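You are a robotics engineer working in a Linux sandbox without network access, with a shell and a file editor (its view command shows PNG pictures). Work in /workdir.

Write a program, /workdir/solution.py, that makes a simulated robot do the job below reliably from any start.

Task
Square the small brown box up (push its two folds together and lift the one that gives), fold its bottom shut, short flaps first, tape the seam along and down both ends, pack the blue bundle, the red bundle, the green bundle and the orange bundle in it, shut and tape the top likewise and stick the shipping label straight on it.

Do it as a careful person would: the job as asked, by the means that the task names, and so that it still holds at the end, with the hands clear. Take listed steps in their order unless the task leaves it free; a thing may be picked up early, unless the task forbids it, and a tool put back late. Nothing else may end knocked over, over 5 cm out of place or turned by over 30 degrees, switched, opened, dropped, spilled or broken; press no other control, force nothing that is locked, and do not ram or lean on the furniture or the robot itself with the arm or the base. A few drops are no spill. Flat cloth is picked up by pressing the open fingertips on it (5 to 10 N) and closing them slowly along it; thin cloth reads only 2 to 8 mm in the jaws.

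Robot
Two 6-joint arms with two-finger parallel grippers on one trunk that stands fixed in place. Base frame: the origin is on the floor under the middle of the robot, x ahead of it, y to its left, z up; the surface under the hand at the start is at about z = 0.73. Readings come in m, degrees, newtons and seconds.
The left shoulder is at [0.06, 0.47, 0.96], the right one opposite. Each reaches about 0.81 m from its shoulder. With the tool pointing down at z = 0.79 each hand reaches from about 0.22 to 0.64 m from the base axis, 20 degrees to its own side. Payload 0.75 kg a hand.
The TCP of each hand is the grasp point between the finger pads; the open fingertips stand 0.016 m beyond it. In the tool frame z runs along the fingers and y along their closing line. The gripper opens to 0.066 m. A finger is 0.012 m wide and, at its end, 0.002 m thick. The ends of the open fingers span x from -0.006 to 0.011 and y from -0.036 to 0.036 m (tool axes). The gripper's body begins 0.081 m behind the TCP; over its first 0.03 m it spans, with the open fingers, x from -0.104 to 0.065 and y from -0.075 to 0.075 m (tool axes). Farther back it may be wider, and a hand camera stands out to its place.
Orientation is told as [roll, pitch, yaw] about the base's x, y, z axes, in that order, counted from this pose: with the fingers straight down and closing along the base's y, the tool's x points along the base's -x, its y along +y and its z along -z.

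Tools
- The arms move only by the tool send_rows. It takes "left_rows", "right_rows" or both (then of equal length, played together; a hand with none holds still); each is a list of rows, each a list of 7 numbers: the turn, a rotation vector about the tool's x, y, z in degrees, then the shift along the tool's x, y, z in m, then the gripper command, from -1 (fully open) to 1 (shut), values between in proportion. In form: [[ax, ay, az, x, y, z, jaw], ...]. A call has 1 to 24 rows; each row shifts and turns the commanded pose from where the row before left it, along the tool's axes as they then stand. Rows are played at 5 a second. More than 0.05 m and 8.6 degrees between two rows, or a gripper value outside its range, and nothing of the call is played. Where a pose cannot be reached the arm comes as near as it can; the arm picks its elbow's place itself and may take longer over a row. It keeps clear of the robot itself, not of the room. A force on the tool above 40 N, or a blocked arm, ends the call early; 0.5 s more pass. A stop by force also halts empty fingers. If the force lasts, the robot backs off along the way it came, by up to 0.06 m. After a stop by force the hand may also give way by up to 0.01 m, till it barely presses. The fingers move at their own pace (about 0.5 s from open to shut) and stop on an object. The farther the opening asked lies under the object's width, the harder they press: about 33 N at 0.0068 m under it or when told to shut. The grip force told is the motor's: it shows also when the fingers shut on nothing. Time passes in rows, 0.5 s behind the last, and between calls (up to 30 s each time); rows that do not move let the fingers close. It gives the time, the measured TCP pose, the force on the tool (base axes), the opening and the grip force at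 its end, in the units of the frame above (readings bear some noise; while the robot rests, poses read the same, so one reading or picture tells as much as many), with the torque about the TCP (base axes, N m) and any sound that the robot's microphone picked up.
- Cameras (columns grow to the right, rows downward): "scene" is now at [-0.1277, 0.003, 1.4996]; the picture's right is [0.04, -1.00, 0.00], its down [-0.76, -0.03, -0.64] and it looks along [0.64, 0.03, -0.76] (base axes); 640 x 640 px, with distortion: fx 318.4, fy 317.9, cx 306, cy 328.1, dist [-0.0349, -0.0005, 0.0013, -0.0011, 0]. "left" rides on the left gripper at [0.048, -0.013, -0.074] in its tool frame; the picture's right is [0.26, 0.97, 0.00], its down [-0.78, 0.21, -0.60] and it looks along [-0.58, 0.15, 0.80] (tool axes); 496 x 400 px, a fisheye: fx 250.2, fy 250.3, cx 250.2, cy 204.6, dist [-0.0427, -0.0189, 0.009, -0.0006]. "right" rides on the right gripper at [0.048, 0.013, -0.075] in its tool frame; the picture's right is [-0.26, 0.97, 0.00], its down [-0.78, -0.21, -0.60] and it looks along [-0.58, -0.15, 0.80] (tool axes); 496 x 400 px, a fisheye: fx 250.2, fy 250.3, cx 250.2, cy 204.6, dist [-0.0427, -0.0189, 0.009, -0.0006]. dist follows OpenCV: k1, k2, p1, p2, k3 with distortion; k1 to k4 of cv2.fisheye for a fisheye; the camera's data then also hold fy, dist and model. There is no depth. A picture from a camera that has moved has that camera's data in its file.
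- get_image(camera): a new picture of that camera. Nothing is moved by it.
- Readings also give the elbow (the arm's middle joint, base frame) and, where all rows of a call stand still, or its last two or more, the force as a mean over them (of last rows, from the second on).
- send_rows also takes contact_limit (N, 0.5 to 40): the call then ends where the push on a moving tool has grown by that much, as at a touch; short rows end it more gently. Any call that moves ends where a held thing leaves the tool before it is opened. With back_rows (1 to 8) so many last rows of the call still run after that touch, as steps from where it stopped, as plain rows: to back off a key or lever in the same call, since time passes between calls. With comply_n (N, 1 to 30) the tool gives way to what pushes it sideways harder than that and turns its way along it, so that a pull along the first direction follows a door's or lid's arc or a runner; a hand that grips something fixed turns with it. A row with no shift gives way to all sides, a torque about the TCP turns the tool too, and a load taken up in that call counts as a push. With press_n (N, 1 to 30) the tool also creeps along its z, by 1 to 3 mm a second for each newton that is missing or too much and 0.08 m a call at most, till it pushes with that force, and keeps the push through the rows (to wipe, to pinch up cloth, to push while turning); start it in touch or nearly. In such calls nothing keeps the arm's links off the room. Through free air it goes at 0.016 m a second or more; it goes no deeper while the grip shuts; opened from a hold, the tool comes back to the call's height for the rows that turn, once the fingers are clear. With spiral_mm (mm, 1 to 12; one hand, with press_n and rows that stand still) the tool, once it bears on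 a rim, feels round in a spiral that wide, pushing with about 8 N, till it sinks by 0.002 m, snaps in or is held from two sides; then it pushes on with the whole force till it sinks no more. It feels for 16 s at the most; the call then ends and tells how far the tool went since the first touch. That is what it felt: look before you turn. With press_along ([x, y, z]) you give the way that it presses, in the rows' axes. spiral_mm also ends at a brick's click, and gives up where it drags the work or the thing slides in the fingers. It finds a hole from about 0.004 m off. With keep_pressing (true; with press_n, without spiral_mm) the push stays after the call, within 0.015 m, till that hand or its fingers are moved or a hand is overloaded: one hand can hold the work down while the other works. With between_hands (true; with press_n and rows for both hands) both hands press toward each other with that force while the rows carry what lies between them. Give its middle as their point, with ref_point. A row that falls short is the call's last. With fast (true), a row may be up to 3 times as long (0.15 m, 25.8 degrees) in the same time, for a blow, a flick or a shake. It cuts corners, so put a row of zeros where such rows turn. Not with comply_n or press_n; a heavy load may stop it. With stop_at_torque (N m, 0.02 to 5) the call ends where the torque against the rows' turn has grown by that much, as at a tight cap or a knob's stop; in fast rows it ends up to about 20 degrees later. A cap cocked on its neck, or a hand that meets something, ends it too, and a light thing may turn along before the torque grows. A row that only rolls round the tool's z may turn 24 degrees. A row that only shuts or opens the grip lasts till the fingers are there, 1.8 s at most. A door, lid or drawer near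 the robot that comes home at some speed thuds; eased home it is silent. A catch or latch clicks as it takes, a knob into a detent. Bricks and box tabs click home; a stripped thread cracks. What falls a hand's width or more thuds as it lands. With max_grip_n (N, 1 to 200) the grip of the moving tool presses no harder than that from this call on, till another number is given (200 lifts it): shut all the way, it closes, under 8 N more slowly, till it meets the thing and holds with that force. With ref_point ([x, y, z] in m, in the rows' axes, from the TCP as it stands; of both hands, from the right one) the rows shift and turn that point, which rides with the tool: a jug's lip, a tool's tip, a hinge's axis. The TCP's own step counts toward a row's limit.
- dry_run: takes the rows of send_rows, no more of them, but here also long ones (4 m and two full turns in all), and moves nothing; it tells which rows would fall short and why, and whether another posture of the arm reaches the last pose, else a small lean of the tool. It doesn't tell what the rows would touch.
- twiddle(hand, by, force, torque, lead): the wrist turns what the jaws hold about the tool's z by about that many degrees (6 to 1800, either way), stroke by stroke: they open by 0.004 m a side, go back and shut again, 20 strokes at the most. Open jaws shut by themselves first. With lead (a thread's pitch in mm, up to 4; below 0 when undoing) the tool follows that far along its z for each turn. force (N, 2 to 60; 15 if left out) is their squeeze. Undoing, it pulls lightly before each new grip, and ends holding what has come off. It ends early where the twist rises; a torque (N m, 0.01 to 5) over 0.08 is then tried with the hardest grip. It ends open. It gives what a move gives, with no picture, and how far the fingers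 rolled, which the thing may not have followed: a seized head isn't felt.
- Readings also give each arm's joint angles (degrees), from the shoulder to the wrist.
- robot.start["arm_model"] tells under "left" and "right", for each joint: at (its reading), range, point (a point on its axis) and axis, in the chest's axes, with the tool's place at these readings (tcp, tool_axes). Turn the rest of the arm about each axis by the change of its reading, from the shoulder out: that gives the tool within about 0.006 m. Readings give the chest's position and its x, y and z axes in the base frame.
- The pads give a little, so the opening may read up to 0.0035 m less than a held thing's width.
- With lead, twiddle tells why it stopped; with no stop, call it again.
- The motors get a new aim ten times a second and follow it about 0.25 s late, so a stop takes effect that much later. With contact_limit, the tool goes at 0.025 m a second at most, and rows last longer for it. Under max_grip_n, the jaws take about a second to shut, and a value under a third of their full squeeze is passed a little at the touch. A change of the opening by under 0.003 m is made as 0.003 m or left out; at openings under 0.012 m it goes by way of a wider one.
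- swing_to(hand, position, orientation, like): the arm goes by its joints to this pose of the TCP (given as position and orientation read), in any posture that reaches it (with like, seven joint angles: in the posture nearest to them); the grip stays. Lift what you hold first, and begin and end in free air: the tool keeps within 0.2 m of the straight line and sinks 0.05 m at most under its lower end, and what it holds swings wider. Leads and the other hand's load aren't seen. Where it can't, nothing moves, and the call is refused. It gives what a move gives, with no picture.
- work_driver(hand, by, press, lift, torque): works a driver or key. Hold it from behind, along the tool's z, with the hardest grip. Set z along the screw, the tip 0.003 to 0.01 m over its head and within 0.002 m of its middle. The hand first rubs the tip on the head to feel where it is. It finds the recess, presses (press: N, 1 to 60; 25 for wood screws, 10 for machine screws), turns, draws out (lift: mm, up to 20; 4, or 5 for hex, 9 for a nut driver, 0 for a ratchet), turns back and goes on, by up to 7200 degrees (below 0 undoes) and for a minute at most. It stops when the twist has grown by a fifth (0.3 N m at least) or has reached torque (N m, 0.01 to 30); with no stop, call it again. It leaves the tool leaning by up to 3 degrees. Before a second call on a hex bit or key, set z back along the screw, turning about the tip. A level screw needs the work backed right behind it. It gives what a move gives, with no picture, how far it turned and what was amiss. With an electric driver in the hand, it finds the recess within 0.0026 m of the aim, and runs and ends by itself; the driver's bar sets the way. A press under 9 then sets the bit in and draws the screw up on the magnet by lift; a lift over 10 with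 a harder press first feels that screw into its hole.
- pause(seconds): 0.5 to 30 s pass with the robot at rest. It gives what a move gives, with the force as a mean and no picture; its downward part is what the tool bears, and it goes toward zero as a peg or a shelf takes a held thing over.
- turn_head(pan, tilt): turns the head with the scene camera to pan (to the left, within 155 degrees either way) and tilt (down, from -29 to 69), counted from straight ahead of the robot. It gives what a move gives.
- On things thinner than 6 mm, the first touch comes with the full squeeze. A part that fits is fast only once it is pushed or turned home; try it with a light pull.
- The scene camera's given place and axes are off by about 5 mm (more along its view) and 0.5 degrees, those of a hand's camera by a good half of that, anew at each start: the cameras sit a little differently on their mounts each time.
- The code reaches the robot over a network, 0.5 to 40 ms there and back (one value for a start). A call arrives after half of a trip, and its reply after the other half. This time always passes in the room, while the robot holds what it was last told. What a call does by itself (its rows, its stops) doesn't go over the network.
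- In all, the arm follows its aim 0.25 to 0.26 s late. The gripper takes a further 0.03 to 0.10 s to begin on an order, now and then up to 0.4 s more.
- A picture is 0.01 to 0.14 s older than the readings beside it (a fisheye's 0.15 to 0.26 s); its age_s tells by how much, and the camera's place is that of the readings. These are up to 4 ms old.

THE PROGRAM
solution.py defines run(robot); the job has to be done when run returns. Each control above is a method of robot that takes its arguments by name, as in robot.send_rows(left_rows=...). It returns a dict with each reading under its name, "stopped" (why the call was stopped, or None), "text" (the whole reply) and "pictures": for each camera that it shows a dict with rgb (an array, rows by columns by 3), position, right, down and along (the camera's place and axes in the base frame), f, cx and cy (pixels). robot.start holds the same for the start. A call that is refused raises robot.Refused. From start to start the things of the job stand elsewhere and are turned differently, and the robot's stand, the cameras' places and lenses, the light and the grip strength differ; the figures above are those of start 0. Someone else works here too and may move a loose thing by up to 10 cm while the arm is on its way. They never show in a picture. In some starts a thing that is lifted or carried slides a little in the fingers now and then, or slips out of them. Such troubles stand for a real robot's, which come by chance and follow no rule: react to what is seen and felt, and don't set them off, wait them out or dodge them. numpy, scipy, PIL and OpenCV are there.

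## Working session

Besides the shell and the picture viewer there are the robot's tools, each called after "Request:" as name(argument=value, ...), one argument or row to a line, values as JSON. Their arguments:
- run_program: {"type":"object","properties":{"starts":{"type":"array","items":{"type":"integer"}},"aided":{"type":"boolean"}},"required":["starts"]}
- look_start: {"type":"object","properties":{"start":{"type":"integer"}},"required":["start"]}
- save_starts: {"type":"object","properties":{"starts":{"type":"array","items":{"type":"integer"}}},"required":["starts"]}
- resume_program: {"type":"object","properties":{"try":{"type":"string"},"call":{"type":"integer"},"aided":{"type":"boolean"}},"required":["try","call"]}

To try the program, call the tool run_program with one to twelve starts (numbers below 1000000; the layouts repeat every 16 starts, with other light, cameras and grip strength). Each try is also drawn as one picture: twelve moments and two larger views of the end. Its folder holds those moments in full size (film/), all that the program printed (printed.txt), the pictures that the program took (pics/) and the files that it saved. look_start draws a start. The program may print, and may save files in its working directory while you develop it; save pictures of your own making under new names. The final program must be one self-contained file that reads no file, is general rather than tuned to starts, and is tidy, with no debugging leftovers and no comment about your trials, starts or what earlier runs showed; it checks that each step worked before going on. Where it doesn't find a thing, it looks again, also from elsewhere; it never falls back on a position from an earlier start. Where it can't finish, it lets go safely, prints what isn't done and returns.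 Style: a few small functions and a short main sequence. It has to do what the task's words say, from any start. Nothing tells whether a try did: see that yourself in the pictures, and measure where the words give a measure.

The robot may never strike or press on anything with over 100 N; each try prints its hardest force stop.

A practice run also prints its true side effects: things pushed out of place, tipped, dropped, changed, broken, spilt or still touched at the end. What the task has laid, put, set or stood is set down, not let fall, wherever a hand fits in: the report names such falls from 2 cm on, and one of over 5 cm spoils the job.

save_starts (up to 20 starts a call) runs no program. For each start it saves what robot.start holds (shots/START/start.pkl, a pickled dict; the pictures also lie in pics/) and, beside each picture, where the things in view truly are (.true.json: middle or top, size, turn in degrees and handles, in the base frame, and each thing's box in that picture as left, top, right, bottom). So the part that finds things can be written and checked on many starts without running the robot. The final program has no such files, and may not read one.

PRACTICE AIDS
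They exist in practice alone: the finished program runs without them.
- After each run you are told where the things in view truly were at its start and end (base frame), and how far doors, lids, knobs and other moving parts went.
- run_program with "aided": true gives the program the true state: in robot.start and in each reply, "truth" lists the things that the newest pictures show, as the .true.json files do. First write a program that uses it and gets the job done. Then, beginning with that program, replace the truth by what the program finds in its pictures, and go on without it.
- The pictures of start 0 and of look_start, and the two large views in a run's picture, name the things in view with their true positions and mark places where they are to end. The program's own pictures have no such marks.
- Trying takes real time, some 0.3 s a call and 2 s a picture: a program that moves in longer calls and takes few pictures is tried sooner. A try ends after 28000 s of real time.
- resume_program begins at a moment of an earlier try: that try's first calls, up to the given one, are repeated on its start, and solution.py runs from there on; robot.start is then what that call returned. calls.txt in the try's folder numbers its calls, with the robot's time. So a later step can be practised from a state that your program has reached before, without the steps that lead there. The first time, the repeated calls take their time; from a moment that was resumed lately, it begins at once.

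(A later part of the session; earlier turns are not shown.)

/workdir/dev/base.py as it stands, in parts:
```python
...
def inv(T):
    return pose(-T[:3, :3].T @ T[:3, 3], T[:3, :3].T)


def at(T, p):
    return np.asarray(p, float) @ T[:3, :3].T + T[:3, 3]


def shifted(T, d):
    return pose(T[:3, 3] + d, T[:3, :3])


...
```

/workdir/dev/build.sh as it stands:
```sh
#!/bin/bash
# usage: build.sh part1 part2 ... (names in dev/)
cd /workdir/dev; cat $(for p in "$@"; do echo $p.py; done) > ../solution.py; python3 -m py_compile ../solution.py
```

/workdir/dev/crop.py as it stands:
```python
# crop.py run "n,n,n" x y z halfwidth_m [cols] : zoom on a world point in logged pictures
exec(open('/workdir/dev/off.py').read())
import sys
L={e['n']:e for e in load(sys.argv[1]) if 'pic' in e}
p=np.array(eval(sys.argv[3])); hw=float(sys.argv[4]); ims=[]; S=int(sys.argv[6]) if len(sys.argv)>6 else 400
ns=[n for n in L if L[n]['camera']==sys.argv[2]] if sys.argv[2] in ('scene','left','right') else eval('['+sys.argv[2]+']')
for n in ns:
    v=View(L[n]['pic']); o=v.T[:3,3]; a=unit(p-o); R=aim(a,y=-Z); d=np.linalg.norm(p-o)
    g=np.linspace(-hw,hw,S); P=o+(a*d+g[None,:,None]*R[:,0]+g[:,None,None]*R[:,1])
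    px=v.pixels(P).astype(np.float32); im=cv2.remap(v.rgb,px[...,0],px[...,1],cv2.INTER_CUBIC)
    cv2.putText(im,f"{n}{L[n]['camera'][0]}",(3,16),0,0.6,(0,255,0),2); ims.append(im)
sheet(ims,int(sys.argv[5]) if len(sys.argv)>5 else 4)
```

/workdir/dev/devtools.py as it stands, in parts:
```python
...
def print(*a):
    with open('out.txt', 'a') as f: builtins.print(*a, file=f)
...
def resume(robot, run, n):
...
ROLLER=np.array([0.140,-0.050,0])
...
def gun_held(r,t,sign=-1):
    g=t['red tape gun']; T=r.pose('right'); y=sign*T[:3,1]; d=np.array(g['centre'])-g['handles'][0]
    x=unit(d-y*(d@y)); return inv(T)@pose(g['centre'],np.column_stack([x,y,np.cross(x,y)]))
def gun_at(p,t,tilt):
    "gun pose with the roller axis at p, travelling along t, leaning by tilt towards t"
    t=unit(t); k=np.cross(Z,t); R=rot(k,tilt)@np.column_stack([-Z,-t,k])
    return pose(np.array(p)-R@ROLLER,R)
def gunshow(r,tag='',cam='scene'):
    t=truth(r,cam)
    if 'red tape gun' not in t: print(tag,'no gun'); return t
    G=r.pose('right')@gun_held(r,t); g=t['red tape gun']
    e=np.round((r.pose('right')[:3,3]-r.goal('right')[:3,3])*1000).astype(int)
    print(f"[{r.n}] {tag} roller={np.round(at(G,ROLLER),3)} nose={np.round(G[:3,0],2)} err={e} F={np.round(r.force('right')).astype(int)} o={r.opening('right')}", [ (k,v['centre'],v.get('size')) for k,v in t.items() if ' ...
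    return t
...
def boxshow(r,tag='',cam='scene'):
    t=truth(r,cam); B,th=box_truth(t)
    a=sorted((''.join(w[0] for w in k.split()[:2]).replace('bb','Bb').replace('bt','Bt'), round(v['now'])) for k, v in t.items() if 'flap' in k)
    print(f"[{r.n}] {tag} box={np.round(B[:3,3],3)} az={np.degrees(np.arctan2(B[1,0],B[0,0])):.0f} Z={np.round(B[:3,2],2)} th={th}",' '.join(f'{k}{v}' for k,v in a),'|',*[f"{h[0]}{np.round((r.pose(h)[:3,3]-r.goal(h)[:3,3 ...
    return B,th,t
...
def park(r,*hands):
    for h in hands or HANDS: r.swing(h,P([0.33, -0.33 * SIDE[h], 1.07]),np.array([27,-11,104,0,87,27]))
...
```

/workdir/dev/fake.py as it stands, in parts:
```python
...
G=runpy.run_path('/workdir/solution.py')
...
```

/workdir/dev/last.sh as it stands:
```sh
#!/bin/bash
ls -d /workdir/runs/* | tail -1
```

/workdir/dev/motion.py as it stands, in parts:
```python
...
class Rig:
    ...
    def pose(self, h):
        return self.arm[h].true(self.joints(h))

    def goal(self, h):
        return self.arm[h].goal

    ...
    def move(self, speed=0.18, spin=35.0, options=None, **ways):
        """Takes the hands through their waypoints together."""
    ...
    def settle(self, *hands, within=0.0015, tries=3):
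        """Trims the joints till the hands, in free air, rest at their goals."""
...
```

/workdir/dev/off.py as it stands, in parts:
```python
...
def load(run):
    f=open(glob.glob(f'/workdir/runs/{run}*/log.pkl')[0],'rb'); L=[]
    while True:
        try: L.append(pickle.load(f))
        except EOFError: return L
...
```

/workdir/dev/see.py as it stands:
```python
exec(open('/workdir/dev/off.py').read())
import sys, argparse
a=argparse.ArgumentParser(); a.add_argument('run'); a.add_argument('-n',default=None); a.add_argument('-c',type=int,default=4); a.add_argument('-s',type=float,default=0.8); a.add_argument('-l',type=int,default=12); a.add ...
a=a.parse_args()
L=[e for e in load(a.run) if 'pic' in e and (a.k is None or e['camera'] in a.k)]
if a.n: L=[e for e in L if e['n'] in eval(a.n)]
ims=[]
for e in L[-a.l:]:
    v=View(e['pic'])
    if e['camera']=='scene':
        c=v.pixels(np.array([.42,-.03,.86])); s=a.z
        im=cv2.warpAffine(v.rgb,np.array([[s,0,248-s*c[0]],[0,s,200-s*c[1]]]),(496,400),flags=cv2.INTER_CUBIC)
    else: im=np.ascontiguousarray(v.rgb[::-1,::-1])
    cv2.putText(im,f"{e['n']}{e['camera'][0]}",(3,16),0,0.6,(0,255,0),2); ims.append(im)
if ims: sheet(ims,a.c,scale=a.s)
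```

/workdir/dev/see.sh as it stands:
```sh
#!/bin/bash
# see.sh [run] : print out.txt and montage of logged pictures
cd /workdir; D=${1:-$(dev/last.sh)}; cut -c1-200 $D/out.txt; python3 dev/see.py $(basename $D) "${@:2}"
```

View /tmp/m.png

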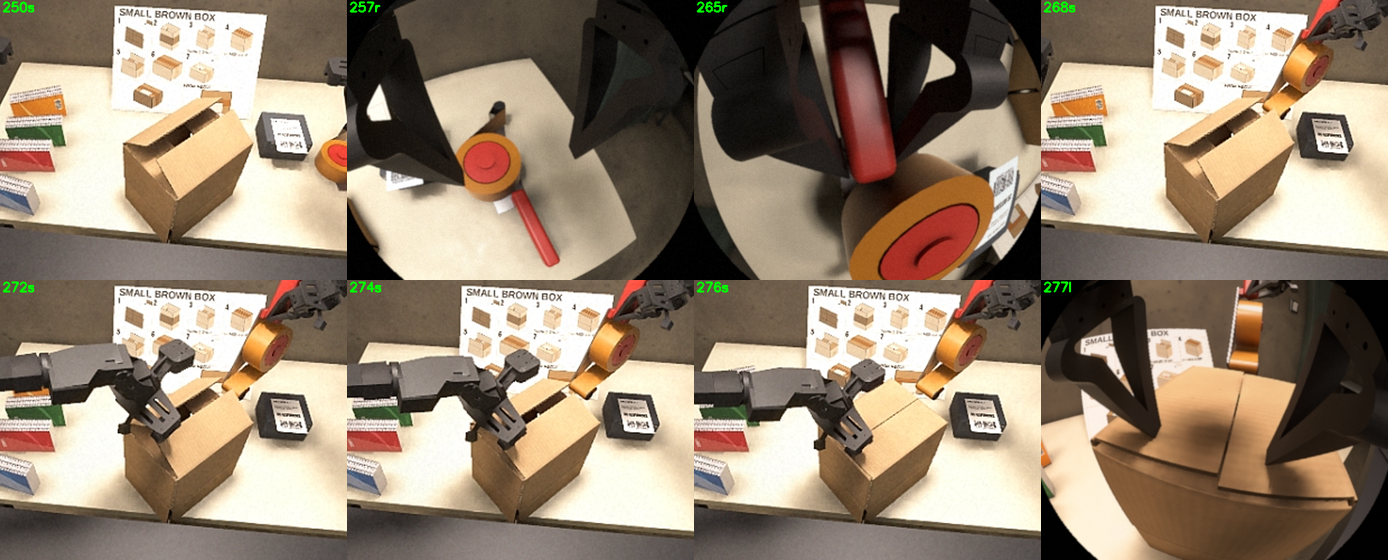

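```bash
cd /workdir; cat > dev/e21.py <<'E'
def run(robot):
    r = resume(robot,'039',277)
    B=r.mem['B']; d=B[:3,0]; H=r.mem['H']; top=0.936; c=np.array([*B[:2,3],top])
    def go(x,z,tilt=-15,look=True,speed=0.04):
        r.move(right=gun_at(c+x*d+[0,0,z],d,tilt)@inv(H),speed=speed)
        if look:
            t=gunshow(r,f'{x} {z}','left'); G=r.pose('right')@gun_held(r,t) if 'red tape gun' in t else None
            if G is not None: print('      in box',np.round((at(G,ROLLER)-c)@np.column_stack([d,np.cross(Z,d),Z])*1000), [k for k in t if 'tape' in k])
            boxshow(r)
    go(-0.16,-0.05); r.settle('right'); go(-0.14,-0.05); go(-0.125,-0.05); go(-0.105,-0.05); go(-0.105,-0.025); go(-0.105,-0.005); go(-0.10,0.003); go(-0.08,0.0); go(-0.04,0.0); go(0.0,0.0)
E
dev/build.sh base motion box devtools e21; python3 dev/fake.py 039 277
```

```text
dry ok: calls 33 time 15
```

Request:
resume_program(
  try="039_start15",
  call=277,
  aided=true,
)

```text
start 15: the program ran to its end; ended at 295 s after 33 calls; force stops 0; side effects: ship back bottom is still touched; ship front bottom is still touched; ship gun is still touched; picture: runs/040_start15/film.png
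truly, at the start (base frame, m): small brown box middle [0.446, 0.022, 0.732], turned -90.0 degrees; blue bundle middle [0.291, 0.351, 0.78], turned -101.0 degrees; small brown box inside top [0.391, 0.022, 0.816], turned -90.0 degrees; red bundle middle [0.411, 0.281, 0.78], turned -86.0 degrees; green bundle middle [0.484, 0.33, 0.78], turned -79.0 degrees; orange bundle middle [0.586, 0.354, 0.78], turned 112.0 degrees; shipping label middle [0.521, -0.34, 0.805], turned -90.0 degrees; small brown box left bottom flap middle [0.347, 0.05, 0.739], turned to 0.0 degrees (shut 90.0, open 0.0); small brown box front bottom flap middle [0.343, 0.022, 0.732], turned to 0.0 degrees (shut 90.0, open 0.0); small brown box left wall middle [0.446, 0.05, 0.739], turned to 2.0 degrees (shut 90.0, open 0.0); small brown box back bottom flap middle [0.343, -0.142, 0.741], turned to 0.0 degrees (shut 90.0, open 0.0); small brown box back wall middle [0.446, -0.142, 0.741], turned to 178.0 degrees (shut 90.0, open 0.0); small brown box left top flap middle [0.545, 0.05, 0.739], turned to 0.0 degrees (shut 90.0, open 0.0); small brown box front top flap middle [0.549, 0.022, 0.732], turned to 0.0 degrees (shut 90.0, open 0.0); small brown box back top flap middle [0.549, -0.142, 0.741], turned to 0.0 degrees (shut 90.0, open 0.0); leaflet middle [0.735, -0.06, 0.863], turned -90.0 degrees
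truly, at the end (base frame, m): small brown box middle [0.295, -0.121, 0.874], turned -45.0 degrees; blue bundle middle [0.291, 0.351, 0.78], turned -101.0 degrees; small brown box inside top [0.354, -0.061, 0.929], turned -45.0 degrees; red bundle middle [0.401, 0.338, 0.78], turned -85.0 degrees; green bundle middle [0.484, 0.33, 0.78], turned -79.0 degrees; orange bundle middle [0.586, 0.354, 0.78], turned 112.0 degrees; shipping label middle [0.521, -0.34, 0.805], turned -90.0 degrees; small brown box left bottom flap middle [0.305, -0.013, 0.929], turned to 92.9 degrees (shut 90.0, open 0.0); red tape gun middle [0.419, -0.122, 1.066], turned 126.0 degrees; small brown box left wall middle [0.276, 0.017, 0.874], turned to 89.3 degrees (shut 90.0, open 0.0); small brown box back bottom flap middle [0.385, -0.033, 0.934], turned to 90.3 degrees (shut 90.0, open 0.0); small brown box front bottom flap middle [0.324, -0.091, 0.934], turned to 90.4 degrees (shut 90.0, open 0.0); small brown box back wall middle [0.415, -0.003, 0.874], turned to 90.7 degrees (shut 90.0, open 0.0); small brown box right bottom flap middle [0.405, -0.111, 0.929], turned to 92.2 degrees (shut 90.0, open 0.0); small brown box left top flap middle [0.276, 0.017, 0.775], turned to 0.0 degrees (shut 90.0, open 0.0); small brown box right wall middle [0.434, -0.141, 0.874], turned to 89.3 degrees (shut 90.0, open 0.0)
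truly, parts that move: small brown box left bottom flap turns from 90 (shut) to 0 (open) degrees: 0 at the start, 0 to 92.9 on the way, 92.9 at the end; small brown box front bottom flap turns from 90 (shut) to 0 (open) degrees: 0 at the start, 0 to 90.4 on the way, 90.4 at the end; small brown box left wall turns from 90 (shut) to 0 (open) degrees: 2 at the start, 2 to 89.3 on the way, 89.3 at the end; small brown box back bottom flap turns from 90 (shut) to 0 (open) degrees: 0 at the start, 0 to 90.3 on the way, 90.3 at the end; small brown box back wall turns from 90 (shut) to 0 (open) degrees: 178 at the start, 90.7 to 178 on the way, 90.7 at the end; small brown box left top flap turns from 90 (shut) to 0 (open) degrees: 0 at the start, 0 to 0 on the way, 0 at the end; small brown box front top flap turns from 90 (shut) to 0 (open) degrees: 0 at the start, 0 to 1.1 on the way, 1.1 at the end; small brown box back top flap turns from 90 (shut) to 0 (open) degrees: 0 at the start, 0 to 0 on the way, 0 at the end
```

```bash
cd /workdir; dev/see.sh "" -l 20 -s 0.65 -c 5
```

```text
[279] -0.16 -0.05 roller=[ 0.469 -0.175  0.882] nose=[-0.19  0.18 -0.97] err=[ 0  0 -5] F=[ 1  0 -1] o=0.0217 []
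      in box [-159.    1.  -54.] ['red tape gun']
[280]  box=[ 0.357 -0.063  0.874] az=135 Z=[-0. -0. -1.] th=87.7 Bb90 fb90 lb92 lt0 rb92 | l[ 2 -4 16] r[ 0  0 -5]
[285] -0.14 -0.05 roller=[ 0.456 -0.16   0.888] nose=[-0.18  0.19 -0.96] err=[ 0 -1  1] F=[10  2 -3] o=0.0217 []
      in box [-139.   -0.  -48.] ['red tape gun']
[286]  box=[ 0.357 -0.063  0.874] az=135 Z=[ 0.  0. -1.] th=87.7 Bb90 fb90 lb92 lt0 rb92 | l[ 2 -4 16] r[ 0 -1  1]
[288] -0.125 -0.05 roller=[ 0.451 -0.156  0.887] nose=[-0.17  0.18 -0.97] err=[ 4 -7  1] F=[12  0 -3] o=0.0217 []
      in box [-133.   -0.  -49.] ['red tape gun']
[289]  box=[ 0.357 -0.063  0.874] az=135 Z=[ 0.  0. -1.] th=87.7 Bb90 fb90 lb92 lt0 rb92 | l[ 2 -4 16] r[ 4 -7  1]
   SOUND 290 ['heard: rip']
[291] -0.105 -0.05 roller=[ 0.449 -0.152  0.885] nose=[-0.15  0.18 -0.97] err=[ 11 -15   2] F=[12 -1 -3] o=0.0219 []
      in box [-129.   -2.  -51.] ['red tape gun']
[292]  box=[ 0.357 -0.063  0.874] az=135 Z=[ 0.  0. -1.] th=87.7 Bb90 fb90 lb92 lt0 rb92 | l[ 2 -4 16] r[ 11 -15   2]
   SOUND 293 ['heard: rip']
[294] -0.105 -0.025 roller=[ 0.447 -0.152  0.908] nose=[-0.15  0.18 -0.97] err=[  9 -15  -1] F=[ 5 -3 -9] o=0.0221 []
      in box [-127.    0.  -28.] ['red tape gun']
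[295]  box=[ 0.357 -0.063  0.874] az=135 Z=[ 0.  0. -1.] th=87.7 Bb90 fb90 lb92 lt0 rb92 | l[ 2 -4 16] r[  9 -15  -1]
   SOUND 296 ['heard: rip']
[297] -0.105 -0.005 roller=[ 0.445 -0.154  0.928] nose=[-0.16  0.17 -0.97] err=[  8 -15  -1] F=[ 3 -4 -9] o=0.0221 []
      in box [-127.    3.   -8.] ['red tape gun']
[298]  box=[ 0.357 -0.063  0.874] az=135 Z=[ 0.  0. -1.] th=87.7 Bb90 fb90 lb92 lt0 rb92 | l[ 2 -4 16] r[  8 -15  -1]
[300] -0.1 0.003 roller=[ 0.446 -0.152  0.938] nose=[-0.16  0.17 -0.97] err=[ 12 -16   0] F=[ 5 -4 -8] o=0.0221 []
      in box [-126.    1.    2.] ['red tape gun']
[301]  box=[ 0.357 -0.063  0.874] az=135 Z=[ 0.  0. -1.] th=87.7 Bb90 fb90 lb92 lt0 rb92 | l[ 2 -4 16] r[ 12 -16   0]
   SOUND 302 ['heard: rip']
[303] -0.08 0.0 roller=[ 0.443 -0.145  0.944] nose=[-0.13  0.18 -0.98] err=[ 17 -25  12] F=[13 -4  2] o=0.0222 []
      in box [-120.   -2.    8.] ['red tape gun']
[304]  box=[ 0.357 -0.063  0.874] az=135 Z=[ 0.  0. -1.] th=87.7 Bb90 fb90 lb92 lt0 rb92 | l[ 2 -4 16] r[ 17 -25  12]
[306] -0.04 0.0 roller=[ 0.386 -0.084  0.946] nose=[-0.14  0.21 -0.97] err=[-4 -1 14] F=[-2  2 -1] o=0.0217 []
      in box [-36.  -5.  10.] ['red tape gun']
[307]  box=[ 0.355 -0.062  0.874] az=135 Z=[ 0.  0. -1.] th=89.3 Bb90 fb90 lb93 lt0 rb92 | l[ 2 -5 16] r[-4 -1 14]
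   SOUND 308 ['heard: snap, rip']
[309] 0.0 0.0 roller=[ 0.363 -0.056  0.945] nose=[-0.16  0.23 -0.96] err=[ 1  0 10] F=[8 4 2] o=0.0217 []
      in box [-0. -8.  9.] ['red tape gun']
[310]  box=[ 0.355 -0.062  0.874] az=135 Z=[ 0.  0. -1.] th=89.3 Bb90 fb90 lb93 lt0 rb92 | l[ 2 -5 16] r[ 1  0 10]
```

View /tmp/m.png

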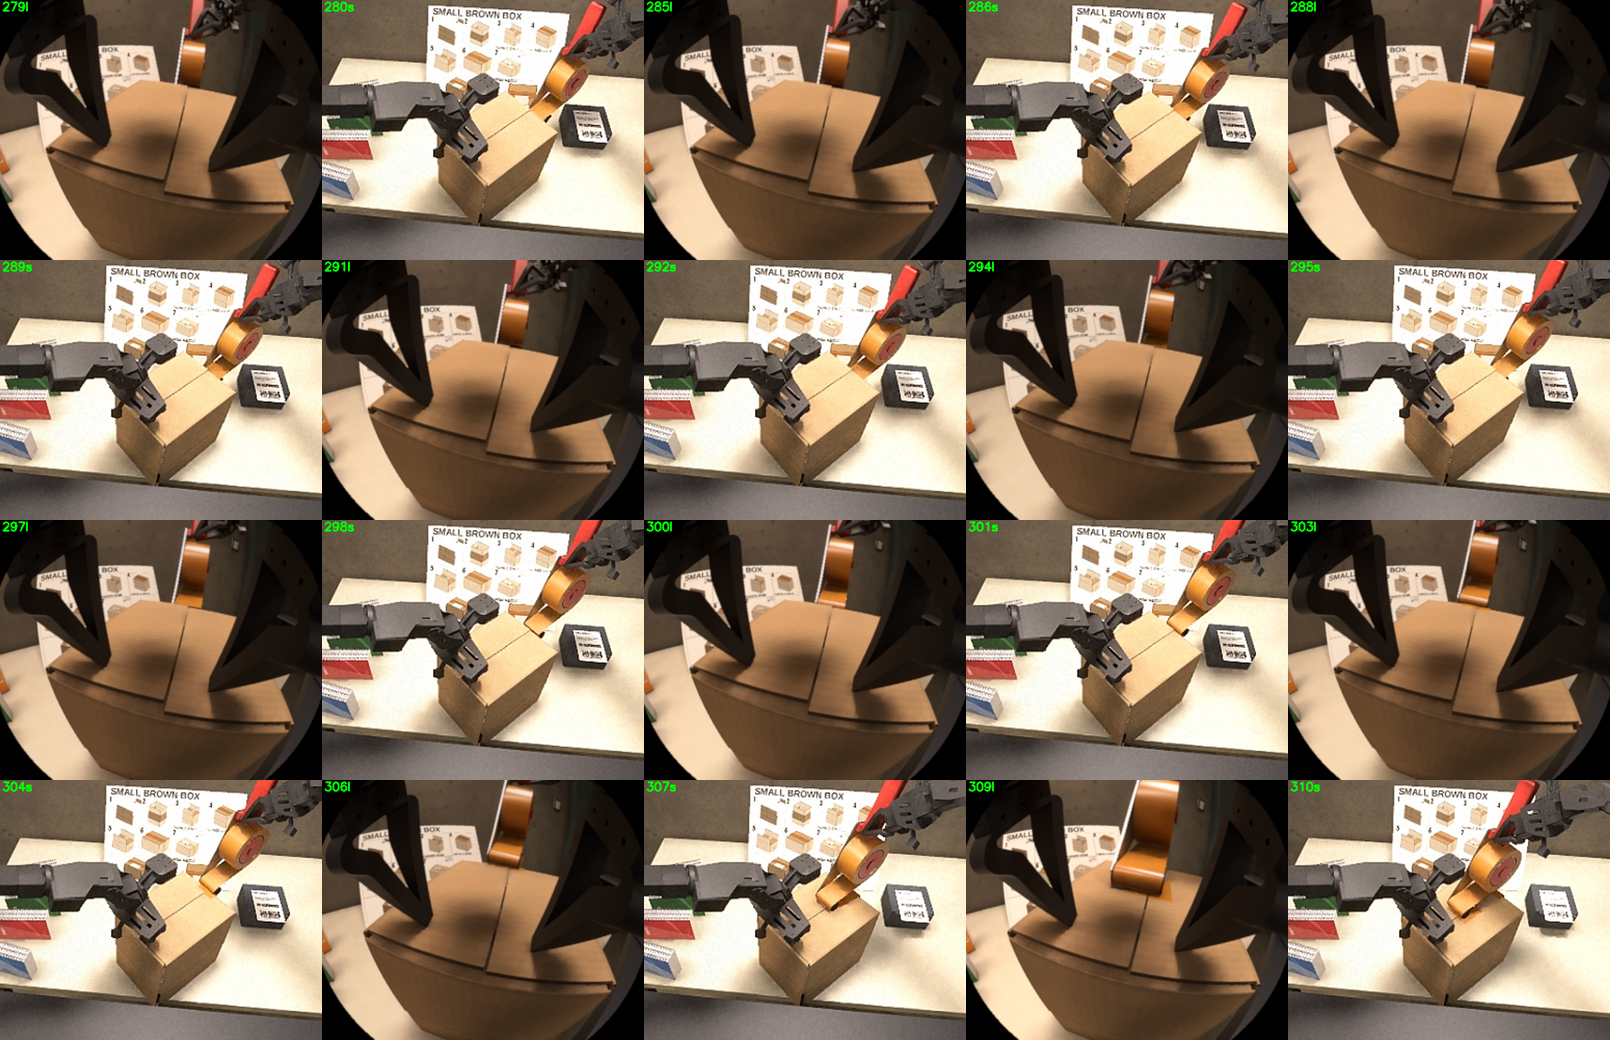

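```bash
cd /workdir
python3 dev/crop.py 040 301,304,307,310,300,303,306,309 0.41,-0.115,0.945 0.09 4 450; python3 - <<'E'
exec(open('/workdir/dev/off.py').read())
L=load('040')
for e in L:
    if e['n'] in (290,308): print({k:v for k,v in e['read'].items() if k not in('truth',)})
E
```

```text
{'stopped': None, 'text': "time_s: 286.4\nleft_position: [0.2944, -0.001, 0.955]\nleft_orientation: [-0.6, -27.0, -44.8]\nleft_contact_force: [-2.8, 3.9, 15.1]\nleft_wrist_torque: [0.09, 0.26, -0.03]\nleft_opening: 0.0651\nleft_grasp_force: 0.1\nleft_joint angles: [67.0, 19.2, 0.0, 88.4, -12.6, 47.7, 28.4]\nleft_elbow: [0.12, 0.3281, 1.2241]\nright_position: [0.4983, -0.2086, 1.0546]\nright_orientation: [18.9, -44.4, 30.3]\nright_contact_force: [12.0, -1.1, -3.2]\nright_wrist_torque: [-0.51, -0.39, 0.17]\nright_opening: 0.0219\nright_grasp_force: 32.5\nright_joint angles: [21.3, 5.8, 0.0, 96.3, 38.3, 43.1, -37.1]\nright_elbow: [0.1428, -0.4381, 1.252]\nright joints allow a turn about the tool's z of: [210.0, -140.0]\nchest position: [-0.0002, -0.0001, 0.96]\nchest axes: [[1.0, 0.0, 0.0001], [0.0, 1.0, 0.0], [-0.0001, 0.0, 1.0]]\nhead pan, tilt: [5.6, 48.8]\nheard: rip", 'time_s': 286.4, 'left_position': [0.2944, -0.001, 0.955], 'left_orientation': [-0.6, -27.0, -44.8], 'left_contact_force': [-2.8, 3.9, 15.1], 'left_wrist_torque': [0.09, 0.26, -0.03], 'left_opening': 0.0651, 'left_grasp_force': 0.1, 'left_joint angles': [67.0, 19.2, 0.0, 88.4, -12.6, 47.7, 28.4], 'left_elbow': [0.12, 0.3281, 1.2241], 'right_position': [0.4983, -0.2086, 1.0546], 'right_orientation': [18.9, -44.4, 30.3], 'right_contact_force': [12.0, -1.1, -3.2], 'right_wrist_torque': [-0.51, -0.39, 0.17], 'right_opening': 0.0219, 'right_grasp_force': 32.5, 'right_joint angles': [21.3, 5.8, 0.0, 96.3, 38.3, 43.1, -37.1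], 'right_elbow': [0.1428, -0.4381, 1.252], 'chest position': [-0.0002, -0.0001, 0.96], 'chest axes': [[1.0, 0.0, 0.0001], [0.0, 1.0, 0.0], [-0.0001, 0.0, 1.0]], 'head pan, tilt': [5.6, 48.8], "left joints allow a turn about the tool's z of": [200.0, -140.0], "right joints allow a turn about the tool's z of": [210.0, -140.0], 'taken': '', 'the left wrist leant on something, up to 4 N': '', 'the left wrist leant on something, up to 6 N': '', 'left_mean force': [1.92, -0.98, 0.4], 'right_mean force': [3.07, -1.01, -10.32], 'heard': 'rip'}
{'stopped': None, 'text': "time_s: 294.5\nleft_position: [0.2943, -0.0016, 0.9547]\nleft_orientation: [-0.7, -27.0, -44.8]\nleft_contact_force: [-1.9, 2.4, 13.6]\nleft_wrist_torque: [-0.06, 0.35, -0.2]\nleft_opening: 0.0655\nleft_grasp_force: 0.1\nleft_joint angles: [67.1, 19.2, 0.0, 88.5, -12.5, 47.6, 28.5]\nleft_elbow: [0.1201, 0.327, 1.224]\nright_position: [0.4136, -0.1196, 1.1133]\nright_orientation: [22.5, -44.5, 28.5]\nright_contact_force: [7.5, 3.8, 2.2]\nright_wrist_torque: [0.09, 0.25, 0.11]\nright_opening: 0.0217\nright_grasp_force: 33.4\nright_joint angles: [38.7, -0.9, 0.0, 94.0, 23.0, 42.5, -9.9]\nright_elbow: [0.103, -0.436, 1.2609]\nright joints allow a turn about the tool's z of: [180.0, -160.0]\nchest position: [-0.0003, 0.0, 0.96]\nchest axes: [[1.0, 0.0, 0.0002], [0.0, 1.0, -0.0001], [-0.0002, 0.0001, 1.0]]\nhead pan, tilt: [5.6, 48.8]\nheard: snap, rip", 'time_s': 294.5, 'left_position': [0.2943, -0.0016, 0.9547], 'left_orientation': [-0.7, -27.0, -44.8], 'left_contact_force': [-1.9, 2.4, 13.6], 'left_wrist_torque': [-0.06, 0.35, -0.2], 'left_opening': 0.0655, 'left_grasp_force': 0.1, 'left_joint angles': [67.1, 19.2, 0.0, 88.5, -12.5, 47.6, 28.5], 'left_elbow': [0.1201, 0.327, 1.224], 'right_position': [0.4136, -0.1196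, 1.1133], 'right_orientation': [22.5, -44.5, 28.5], 'right_contact_force': [7.5, 3.8, 2.2], 'right_wrist_torque': [0.09, 0.25, 0.11], 'right_opening': 0.0217, 'right_grasp_force': 33.4, 'right_joint angles': [38.7, -0.9, 0.0, 94.0, 23.0, 42.5, -9.9], 'right_elbow': [0.103, -0.436, 1.2609], 'chest position': [-0.0003, 0.0, 0.96], 'chest axes': [[1.0, 0.0, 0.0002], [0.0, 1.0, -0.0001], [-0.0002, 0.0001, 1.0]], 'head pan, tilt': [5.6, 48.8], "left joints allow a turn about the tool's z of": [200.0, -140.0], "right joints allow a turn about the tool's z of": [180.0, -160.0], 'taken': '', 'the left wrist leant on something, up to 4 N': '', 'the left wrist leant on something, up to 6 N': '', 'left_mean force': [1.92, -0.98, 0.4], 'right_mean force': [3.07, -1.01, -10.32], 'heard': 'snap, rip'}
```

View /tmp/m.png

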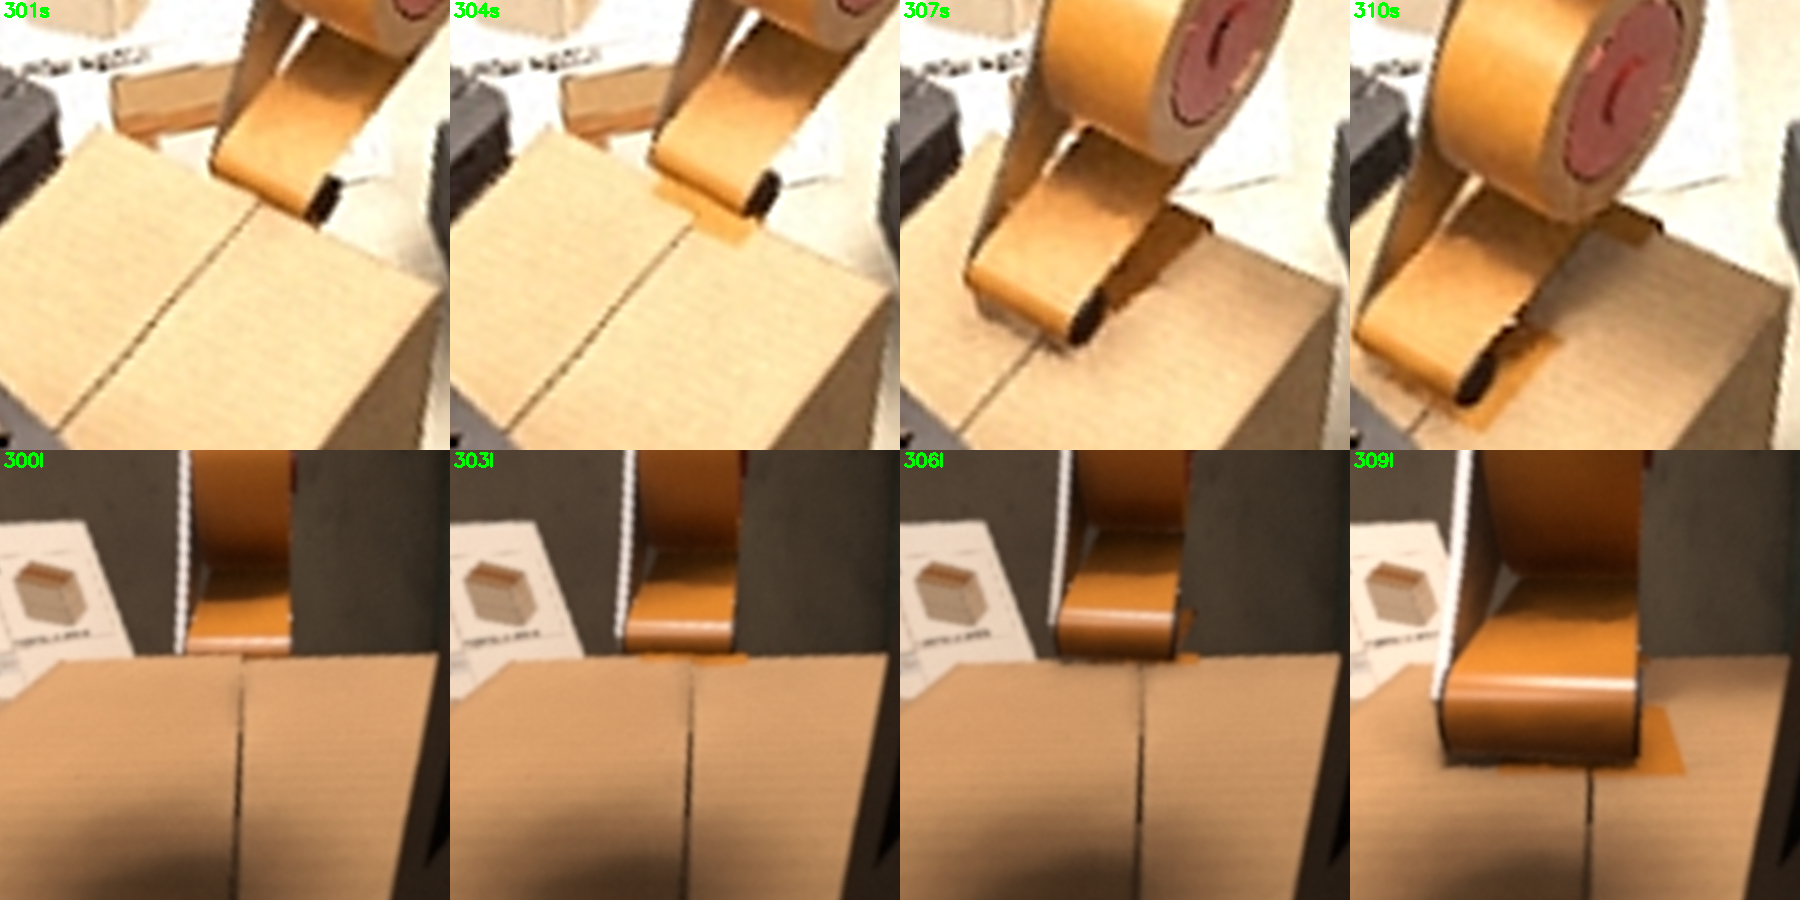

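View /workdir/runs/040_start15/film.png

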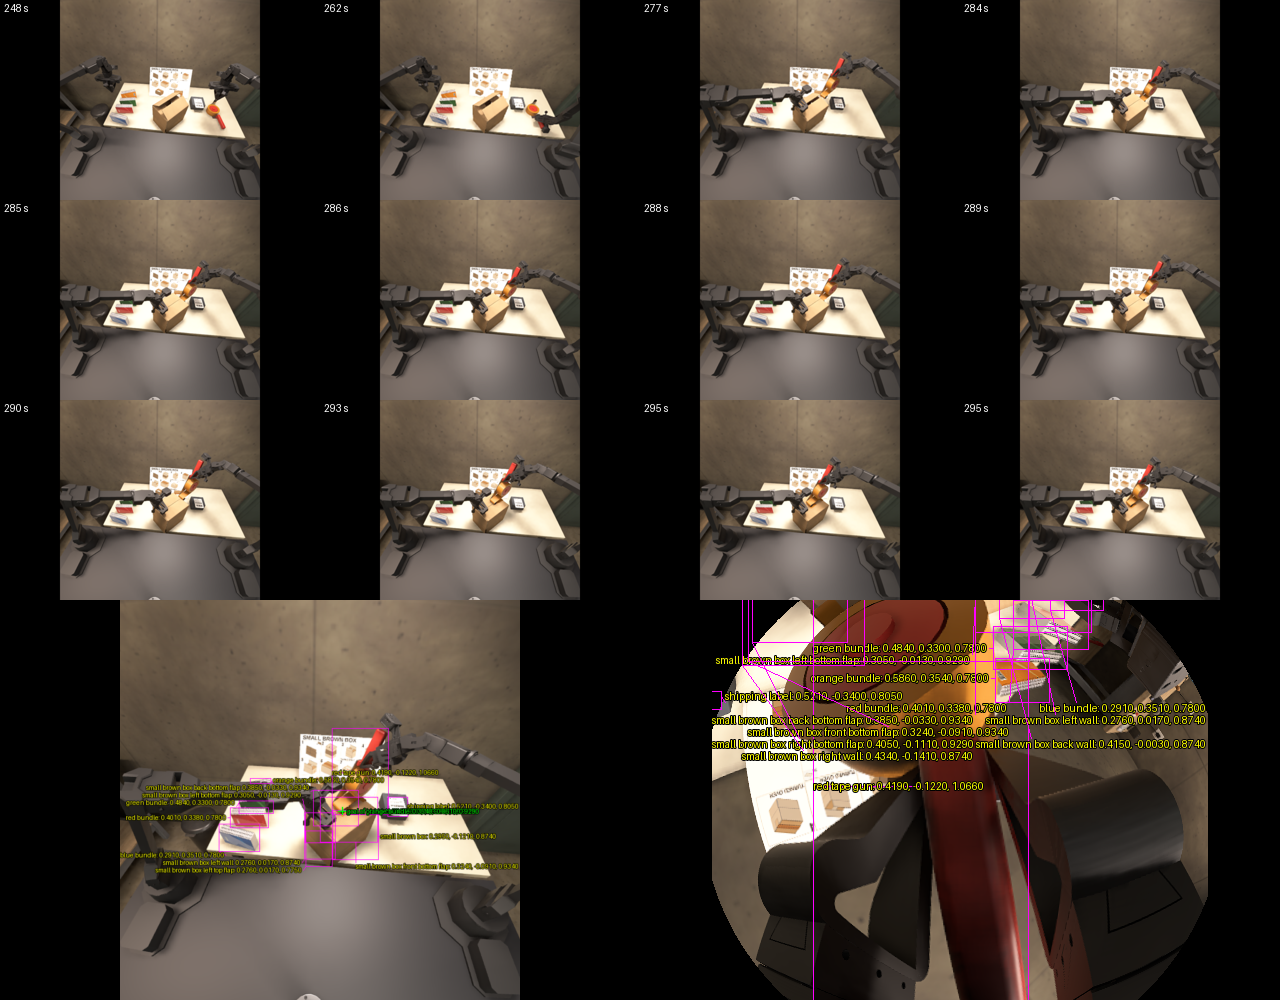

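```bash
cd /workdir
cat > dev/e22.py <<'E'
def run(robot):
    r = resume(robot,'040',286)
    B=r.mem['B']; d=B[:3,0]; H=r.mem['H']; top=0.936; c=np.array([*B[:2,3],top])
    def go(*pts,speed=0.04,cams=('scene',)):
        r.move(right=[gun_at(c+x*d+[0,0,z],d,tilt)@inv(H) for x,z,tilt in pts],speed=speed,spin=20)
        t=gunshow(r,str(pts[-1]),'scene'); G=r.pose('right')@gun_held(r,t) if 'red tape gun' in t else None
        if G is not None: print('      in box',np.round((at(G,ROLLER)-c)@np.column_stack([d,np.cross(Z,d),Z])*1000), 'tilt',round(np.degrees(np.arctan2(-G[:3,0]@d,-G[2,0]))))
        boxshow(r,cam=None)
    go((-0.11,-0.05,-10)); go((-0.11,-0.005,-10)); go((-0.117,0.005,-10),speed=0.02); go((-0.112,0.008,-10),speed=0.02); go((-0.10,0.006,-10),speed=0.02); go((-0.08,0.003,-10),speed=0.03)
    go((-0.04,0.002,-10)); go((0.0,0.002,-10))
    r.move(left=shifted(r.goal('left'),[0,0,0.07]),speed=0.05); boxshow(r,'left up'); park(r,'left'); boxshow(r)
    go((0.05,0.002,15)); go((0.10,0.002,40))
E
dev/build.sh base motion box devtools e22; python3 dev/fake.py 040 286
```

```text
dry ok: calls 24 time 23
```

Request:
resume_program(
  try="040_start15",
  call=286,
  aided=true,
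)

```text
start 15: the program ran to its end; ended at 308 s after 24 calls; force stops 0; side effects: ship gun is still touched; picture: runs/041_start15/film.png
truly, at the start (base frame, m): small brown box middle [0.446, 0.022, 0.732], turned -90.0 degrees; blue bundle middle [0.291, 0.351, 0.78], turned -101.0 degrees; small brown box inside top [0.391, 0.022, 0.816], turned -90.0 degrees; red bundle middle [0.411, 0.281, 0.78], turned -86.0 degrees; green bundle middle [0.484, 0.33, 0.78], turned -79.0 degrees; orange bundle middle [0.586, 0.354, 0.78], turned 112.0 degrees; shipping label middle [0.521, -0.34, 0.805], turned -90.0 degrees; small brown box left bottom flap middle [0.347, 0.05, 0.739], turned to 0.0 degrees (shut 90.0, open 0.0); small brown box front bottom flap middle [0.343, 0.022, 0.732], turned to 0.0 degrees (shut 90.0, open 0.0); small brown box left wall middle [0.446, 0.05, 0.739], turned to 2.0 degrees (shut 90.0, open 0.0); small brown box back bottom flap middle [0.343, -0.142, 0.741], turned to 0.0 degrees (shut 90.0, open 0.0); small brown box back wall middle [0.446, -0.142, 0.741], turned to 178.0 degrees (shut 90.0, open 0.0); small brown box left top flap middle [0.545, 0.05, 0.739], turned to 0.0 degrees (shut 90.0, open 0.0); small brown box front top flap middle [0.549, 0.022, 0.732], turned to 0.0 degrees (shut 90.0, open 0.0); small brown box back top flap middle [0.549, -0.142, 0.741], turned to 0.0 degrees (shut 90.0, open 0.0); leaflet middle [0.735, -0.06, 0.863], turned -90.0 degrees
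truly, at the end (base frame, m): small brown box middle [0.288, -0.116, 0.878], turned -45.0 degrees; blue bundle middle [0.291, 0.351, 0.78], turned -101.0 degrees; small brown box inside top [0.345, -0.055, 0.933], turned -45.0 degrees; red bundle middle [0.401, 0.338, 0.78], turned -85.0 degrees; green bundle middle [0.484, 0.33, 0.78], turned -79.0 degrees; orange bundle middle [0.586, 0.354, 0.78], turned 112.0 degrees; shipping label middle [0.521, -0.34, 0.805], turned -90.0 degrees; red tape gun middle [0.254, 0.04, 1.091], turned -42.0 degrees; small brown box left bottom flap middle [0.297, -0.009, 0.93], turned to 92.4 degrees (shut 90.0, open 0.0); small brown box front bottom flap middle [0.315, -0.085, 0.938], turned to 90.3 degrees (shut 90.0, open 0.0); small brown box left wall middle [0.271, 0.02, 0.872], turned to 87.7 degrees (shut 90.0, open 0.0); small brown box back bottom flap middle [0.379, -0.029, 0.94], turned to 90.2 degrees (shut 90.0, open 0.0); small brown box right bottom flap middle [0.398, -0.105, 0.938], turned to 91.7 degrees (shut 90.0, open 0.0); small brown box back wall middle [0.412, -0.002, 0.88], turned to 92.3 degrees (shut 90.0, open 0.0); small brown box left top flap middle [0.276, 0.017, 0.774], turned to 0.0 degrees (shut 90.0, open 0.0); small brown box right wall middle [0.429, -0.138, 0.885], turned to 87.7 degrees (shut 90.0, open 0.0)
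truly, parts that move: small brown box left bottom flap turns from 90 (shut) to 0 (open) degrees: 0 at the start, 0 to 92.4 on the way, 92.4 at the end; small brown box front bottom flap turns from 90 (shut) to 0 (open) degrees: 0 at the start, 0 to 90.3 on the way, 90.3 at the end; small brown box left wall turns from 90 (shut) to 0 (open) degrees: 2 at the start, 2 to 87.7 on the way, 87.7 at the end; small brown box back bottom flap turns from 90 (shut) to 0 (open) degrees: 0 at the start, 0 to 90.2 on the way, 90.2 at the end; small brown box back wall turns from 90 (shut) to 0 (open) degrees: 178 at the start, 92.3 to 178 on the way, 92.3 at the end; small brown box left top flap turns from 90 (shut) to 0 (open) degrees: 0 at the start, 0 to 0 on the way, 0 at the end; small brown box front top flap turns from 90 (shut) to 0 (open) degrees: 0 at the start, 0 to 0 on the way, 0 at the end; small brown box back top flap turns from 90 (shut) to 0 (open) degrees: 0 at the start, 0 to 0 on the way, 0 at the end
```

```bash
cd /workdir; cut -c1-170 $(dev/last.sh)/out.txt; python3 dev/crop.py 041 scene 0.36,-0.065,0.95 0.16 5 360
```

```text
   SOUND 287 ['heard: rip']
[288] (-0.11, -0.05, -10) roller=[ 0.449 -0.154  0.886] nose=[-0.09  0.12 -0.99] err=[  9 -14   2] F=[12  0 -2] o=0.0217 []
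      in box [-130.   -0.  -50.] tilt -9
[288]  box=[ 0.357 -0.063  0.874] az=135 Z=[ 0.  0. -1.] th=87.7 Bb90 fb90 lb92 lt0 rb92 | l[ 3 -4 16] r[  9 -14   2]
[290] (-0.11, -0.005, -10) roller=[ 0.447 -0.156  0.928] nose=[-0.11  0.11 -0.99] err=[  8 -13  -1] F=[ 5 -2 -8] o=0.0217 []
      in box [-130.    3.   -8.] tilt -9
[290]  box=[ 0.357 -0.063  0.874] az=135 Z=[ 0.  0. -1.] th=87.7 Bb90 fb90 lb92 lt0 rb92 | l[ 3 -4 16] r[  8 -13  -1]
   SOUND 291 ['heard: rip']
[292] (-0.117, 0.005, -10) roller=[ 0.443 -0.149  0.944] nose=[-0.11  0.13 -0.99] err=[ 2 -5  3] F=[-7 -5 -8] o=0.0217 []
      in box [-123.    0.    8.] tilt -10
[292]  box=[ 0.357 -0.063  0.874] az=135 Z=[ 0.  0. -1.] th=87.7 Bb90 fb90 lb92 lt0 rb92 | l[ 3 -4 16] r[ 2 -5  3]
[294] (-0.112, 0.008, -10) roller=[ 0.443 -0.146  0.947] nose=[-0.11  0.13 -0.99] err=[ 4 -6  3] F=[ 6  0 -3] o=0.0217 []
      in box [-121.   -1.   11.] tilt -10
[294]  box=[ 0.357 -0.063  0.874] az=135 Z=[-0.  0. -1.] th=87.7 Bb90 fb90 lb92 lt0 rb92 | l[ 3 -4 16] r[ 4 -6  3]
[296] (-0.1, 0.006, -10) roller=[ 0.43  -0.131  0.947] nose=[-0.11  0.14 -0.98] err=[1 0 6] F=[9 3 2] o=0.0217 []
      in box [-101.   -3.   11.] tilt -10
[296]  box=[ 0.357 -0.063  0.874] az=135 Z=[-0.  0. -1.] th=87.7 Bb90 fb90 lb92 lt0 rb92 | l[ 3 -4 16] r[1 0 6]
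   SOUND 297 ['heard: rip']
[298] (-0.08, 0.003, -10) roller=[ 0.416 -0.119  0.947] nose=[-0.11  0.14 -0.98] err=[ 1 -2  9] F=[9 4 3] o=0.0217 []
      in box [-82.  -2.  11.] tilt -10
[298]  box=[ 0.357 -0.064  0.874] az=135 Z=[-0. -0. -1.] th=87.7 Bb90 fb90 lb92 lt0 rb92 | l[ 2 -4 16] r[ 1 -2  9]
   SOUND 299 ['heard: rip']
[300] (-0.04, 0.002, -10) roller=[ 0.389 -0.09   0.947] nose=[-0.11  0.15 -0.98] err=[ 1 -2  9] F=[8 5 3] o=0.0217 []
      in box [-42.  -3.  11.] tilt -11
[300]  box=[ 0.357 -0.064  0.874] az=135 Z=[-0. -0. -1.] th=87.7 Bb90 fb90 lb92 lt0 rb92 | l[ 2 -5 16] r[ 1 -2  9]
   SOUND 301 ['heard: rip']
[302] (0.0, 0.002, -10) roller=[ 0.361 -0.06   0.947] nose=[-0.12  0.15 -0.98] err=[ 1 -1  9] F=[6 3 3] o=0.0217 []
      in box [-2. -4. 11.] tilt -11
[302]  box=[ 0.357 -0.064  0.874] az=135 Z=[-0. -0. -1.] th=87.7 Bb90 fb90 lb92 lt0 rb92 | l[ 2 -5 16] r[ 1 -1  9]
[304] left up box=[ 0.357 -0.063  0.874] az=135 Z=[-0.  0. -1.] th=87.7 Bb90 fb90 lb92 lt0 rb92 | l[0 0 0] r[1 0 9]
[306]  box=[ 0.357 -0.063  0.874] az=135 Z=[ 0. -0. -1.] th=87.7 Bb90 fb90 lb92 rb92 rt0 | l[1 0 1] r[0 0 9]
   SOUND 307 ['heard: rip, rip']
[308] (0.05, 0.002, 15) roller=[ 0.328 -0.028  0.949] nose=[ 0.19 -0.15 -0.97] err=[ 1 -3 10] F=[-2 -9 -3] o=0.0217 []
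      in box [45. -4. 13.] tilt 14
[308]  box=[ 0.357 -0.063  0.874] az=135 Z=[-0.  0. -1.] th=87.7 Bb90 fb90 lb92 lt0 rb92 | l[-1  0  0] r[ 1 -3 10]
   SOUND 309 ['heard: rip, rip']
[310] (0.1, 0.002, 40) roller=[0.291 0.007 0.951] nose=[ 0.46 -0.43 -0.78] err=[ 1 -3 10] F=[  1 -12  -2] o=0.0217 []
      in box [96. -2. 15.] tilt 39
[310]  box=[ 0.35  -0.059  0.879] az=135 Z=[ 0.05 -0.03 -1.  ] th=87.7 Bb90 fb90 lb92 lt0 rb92 | l[-1  1  0] r[ 1 -3 10]
```

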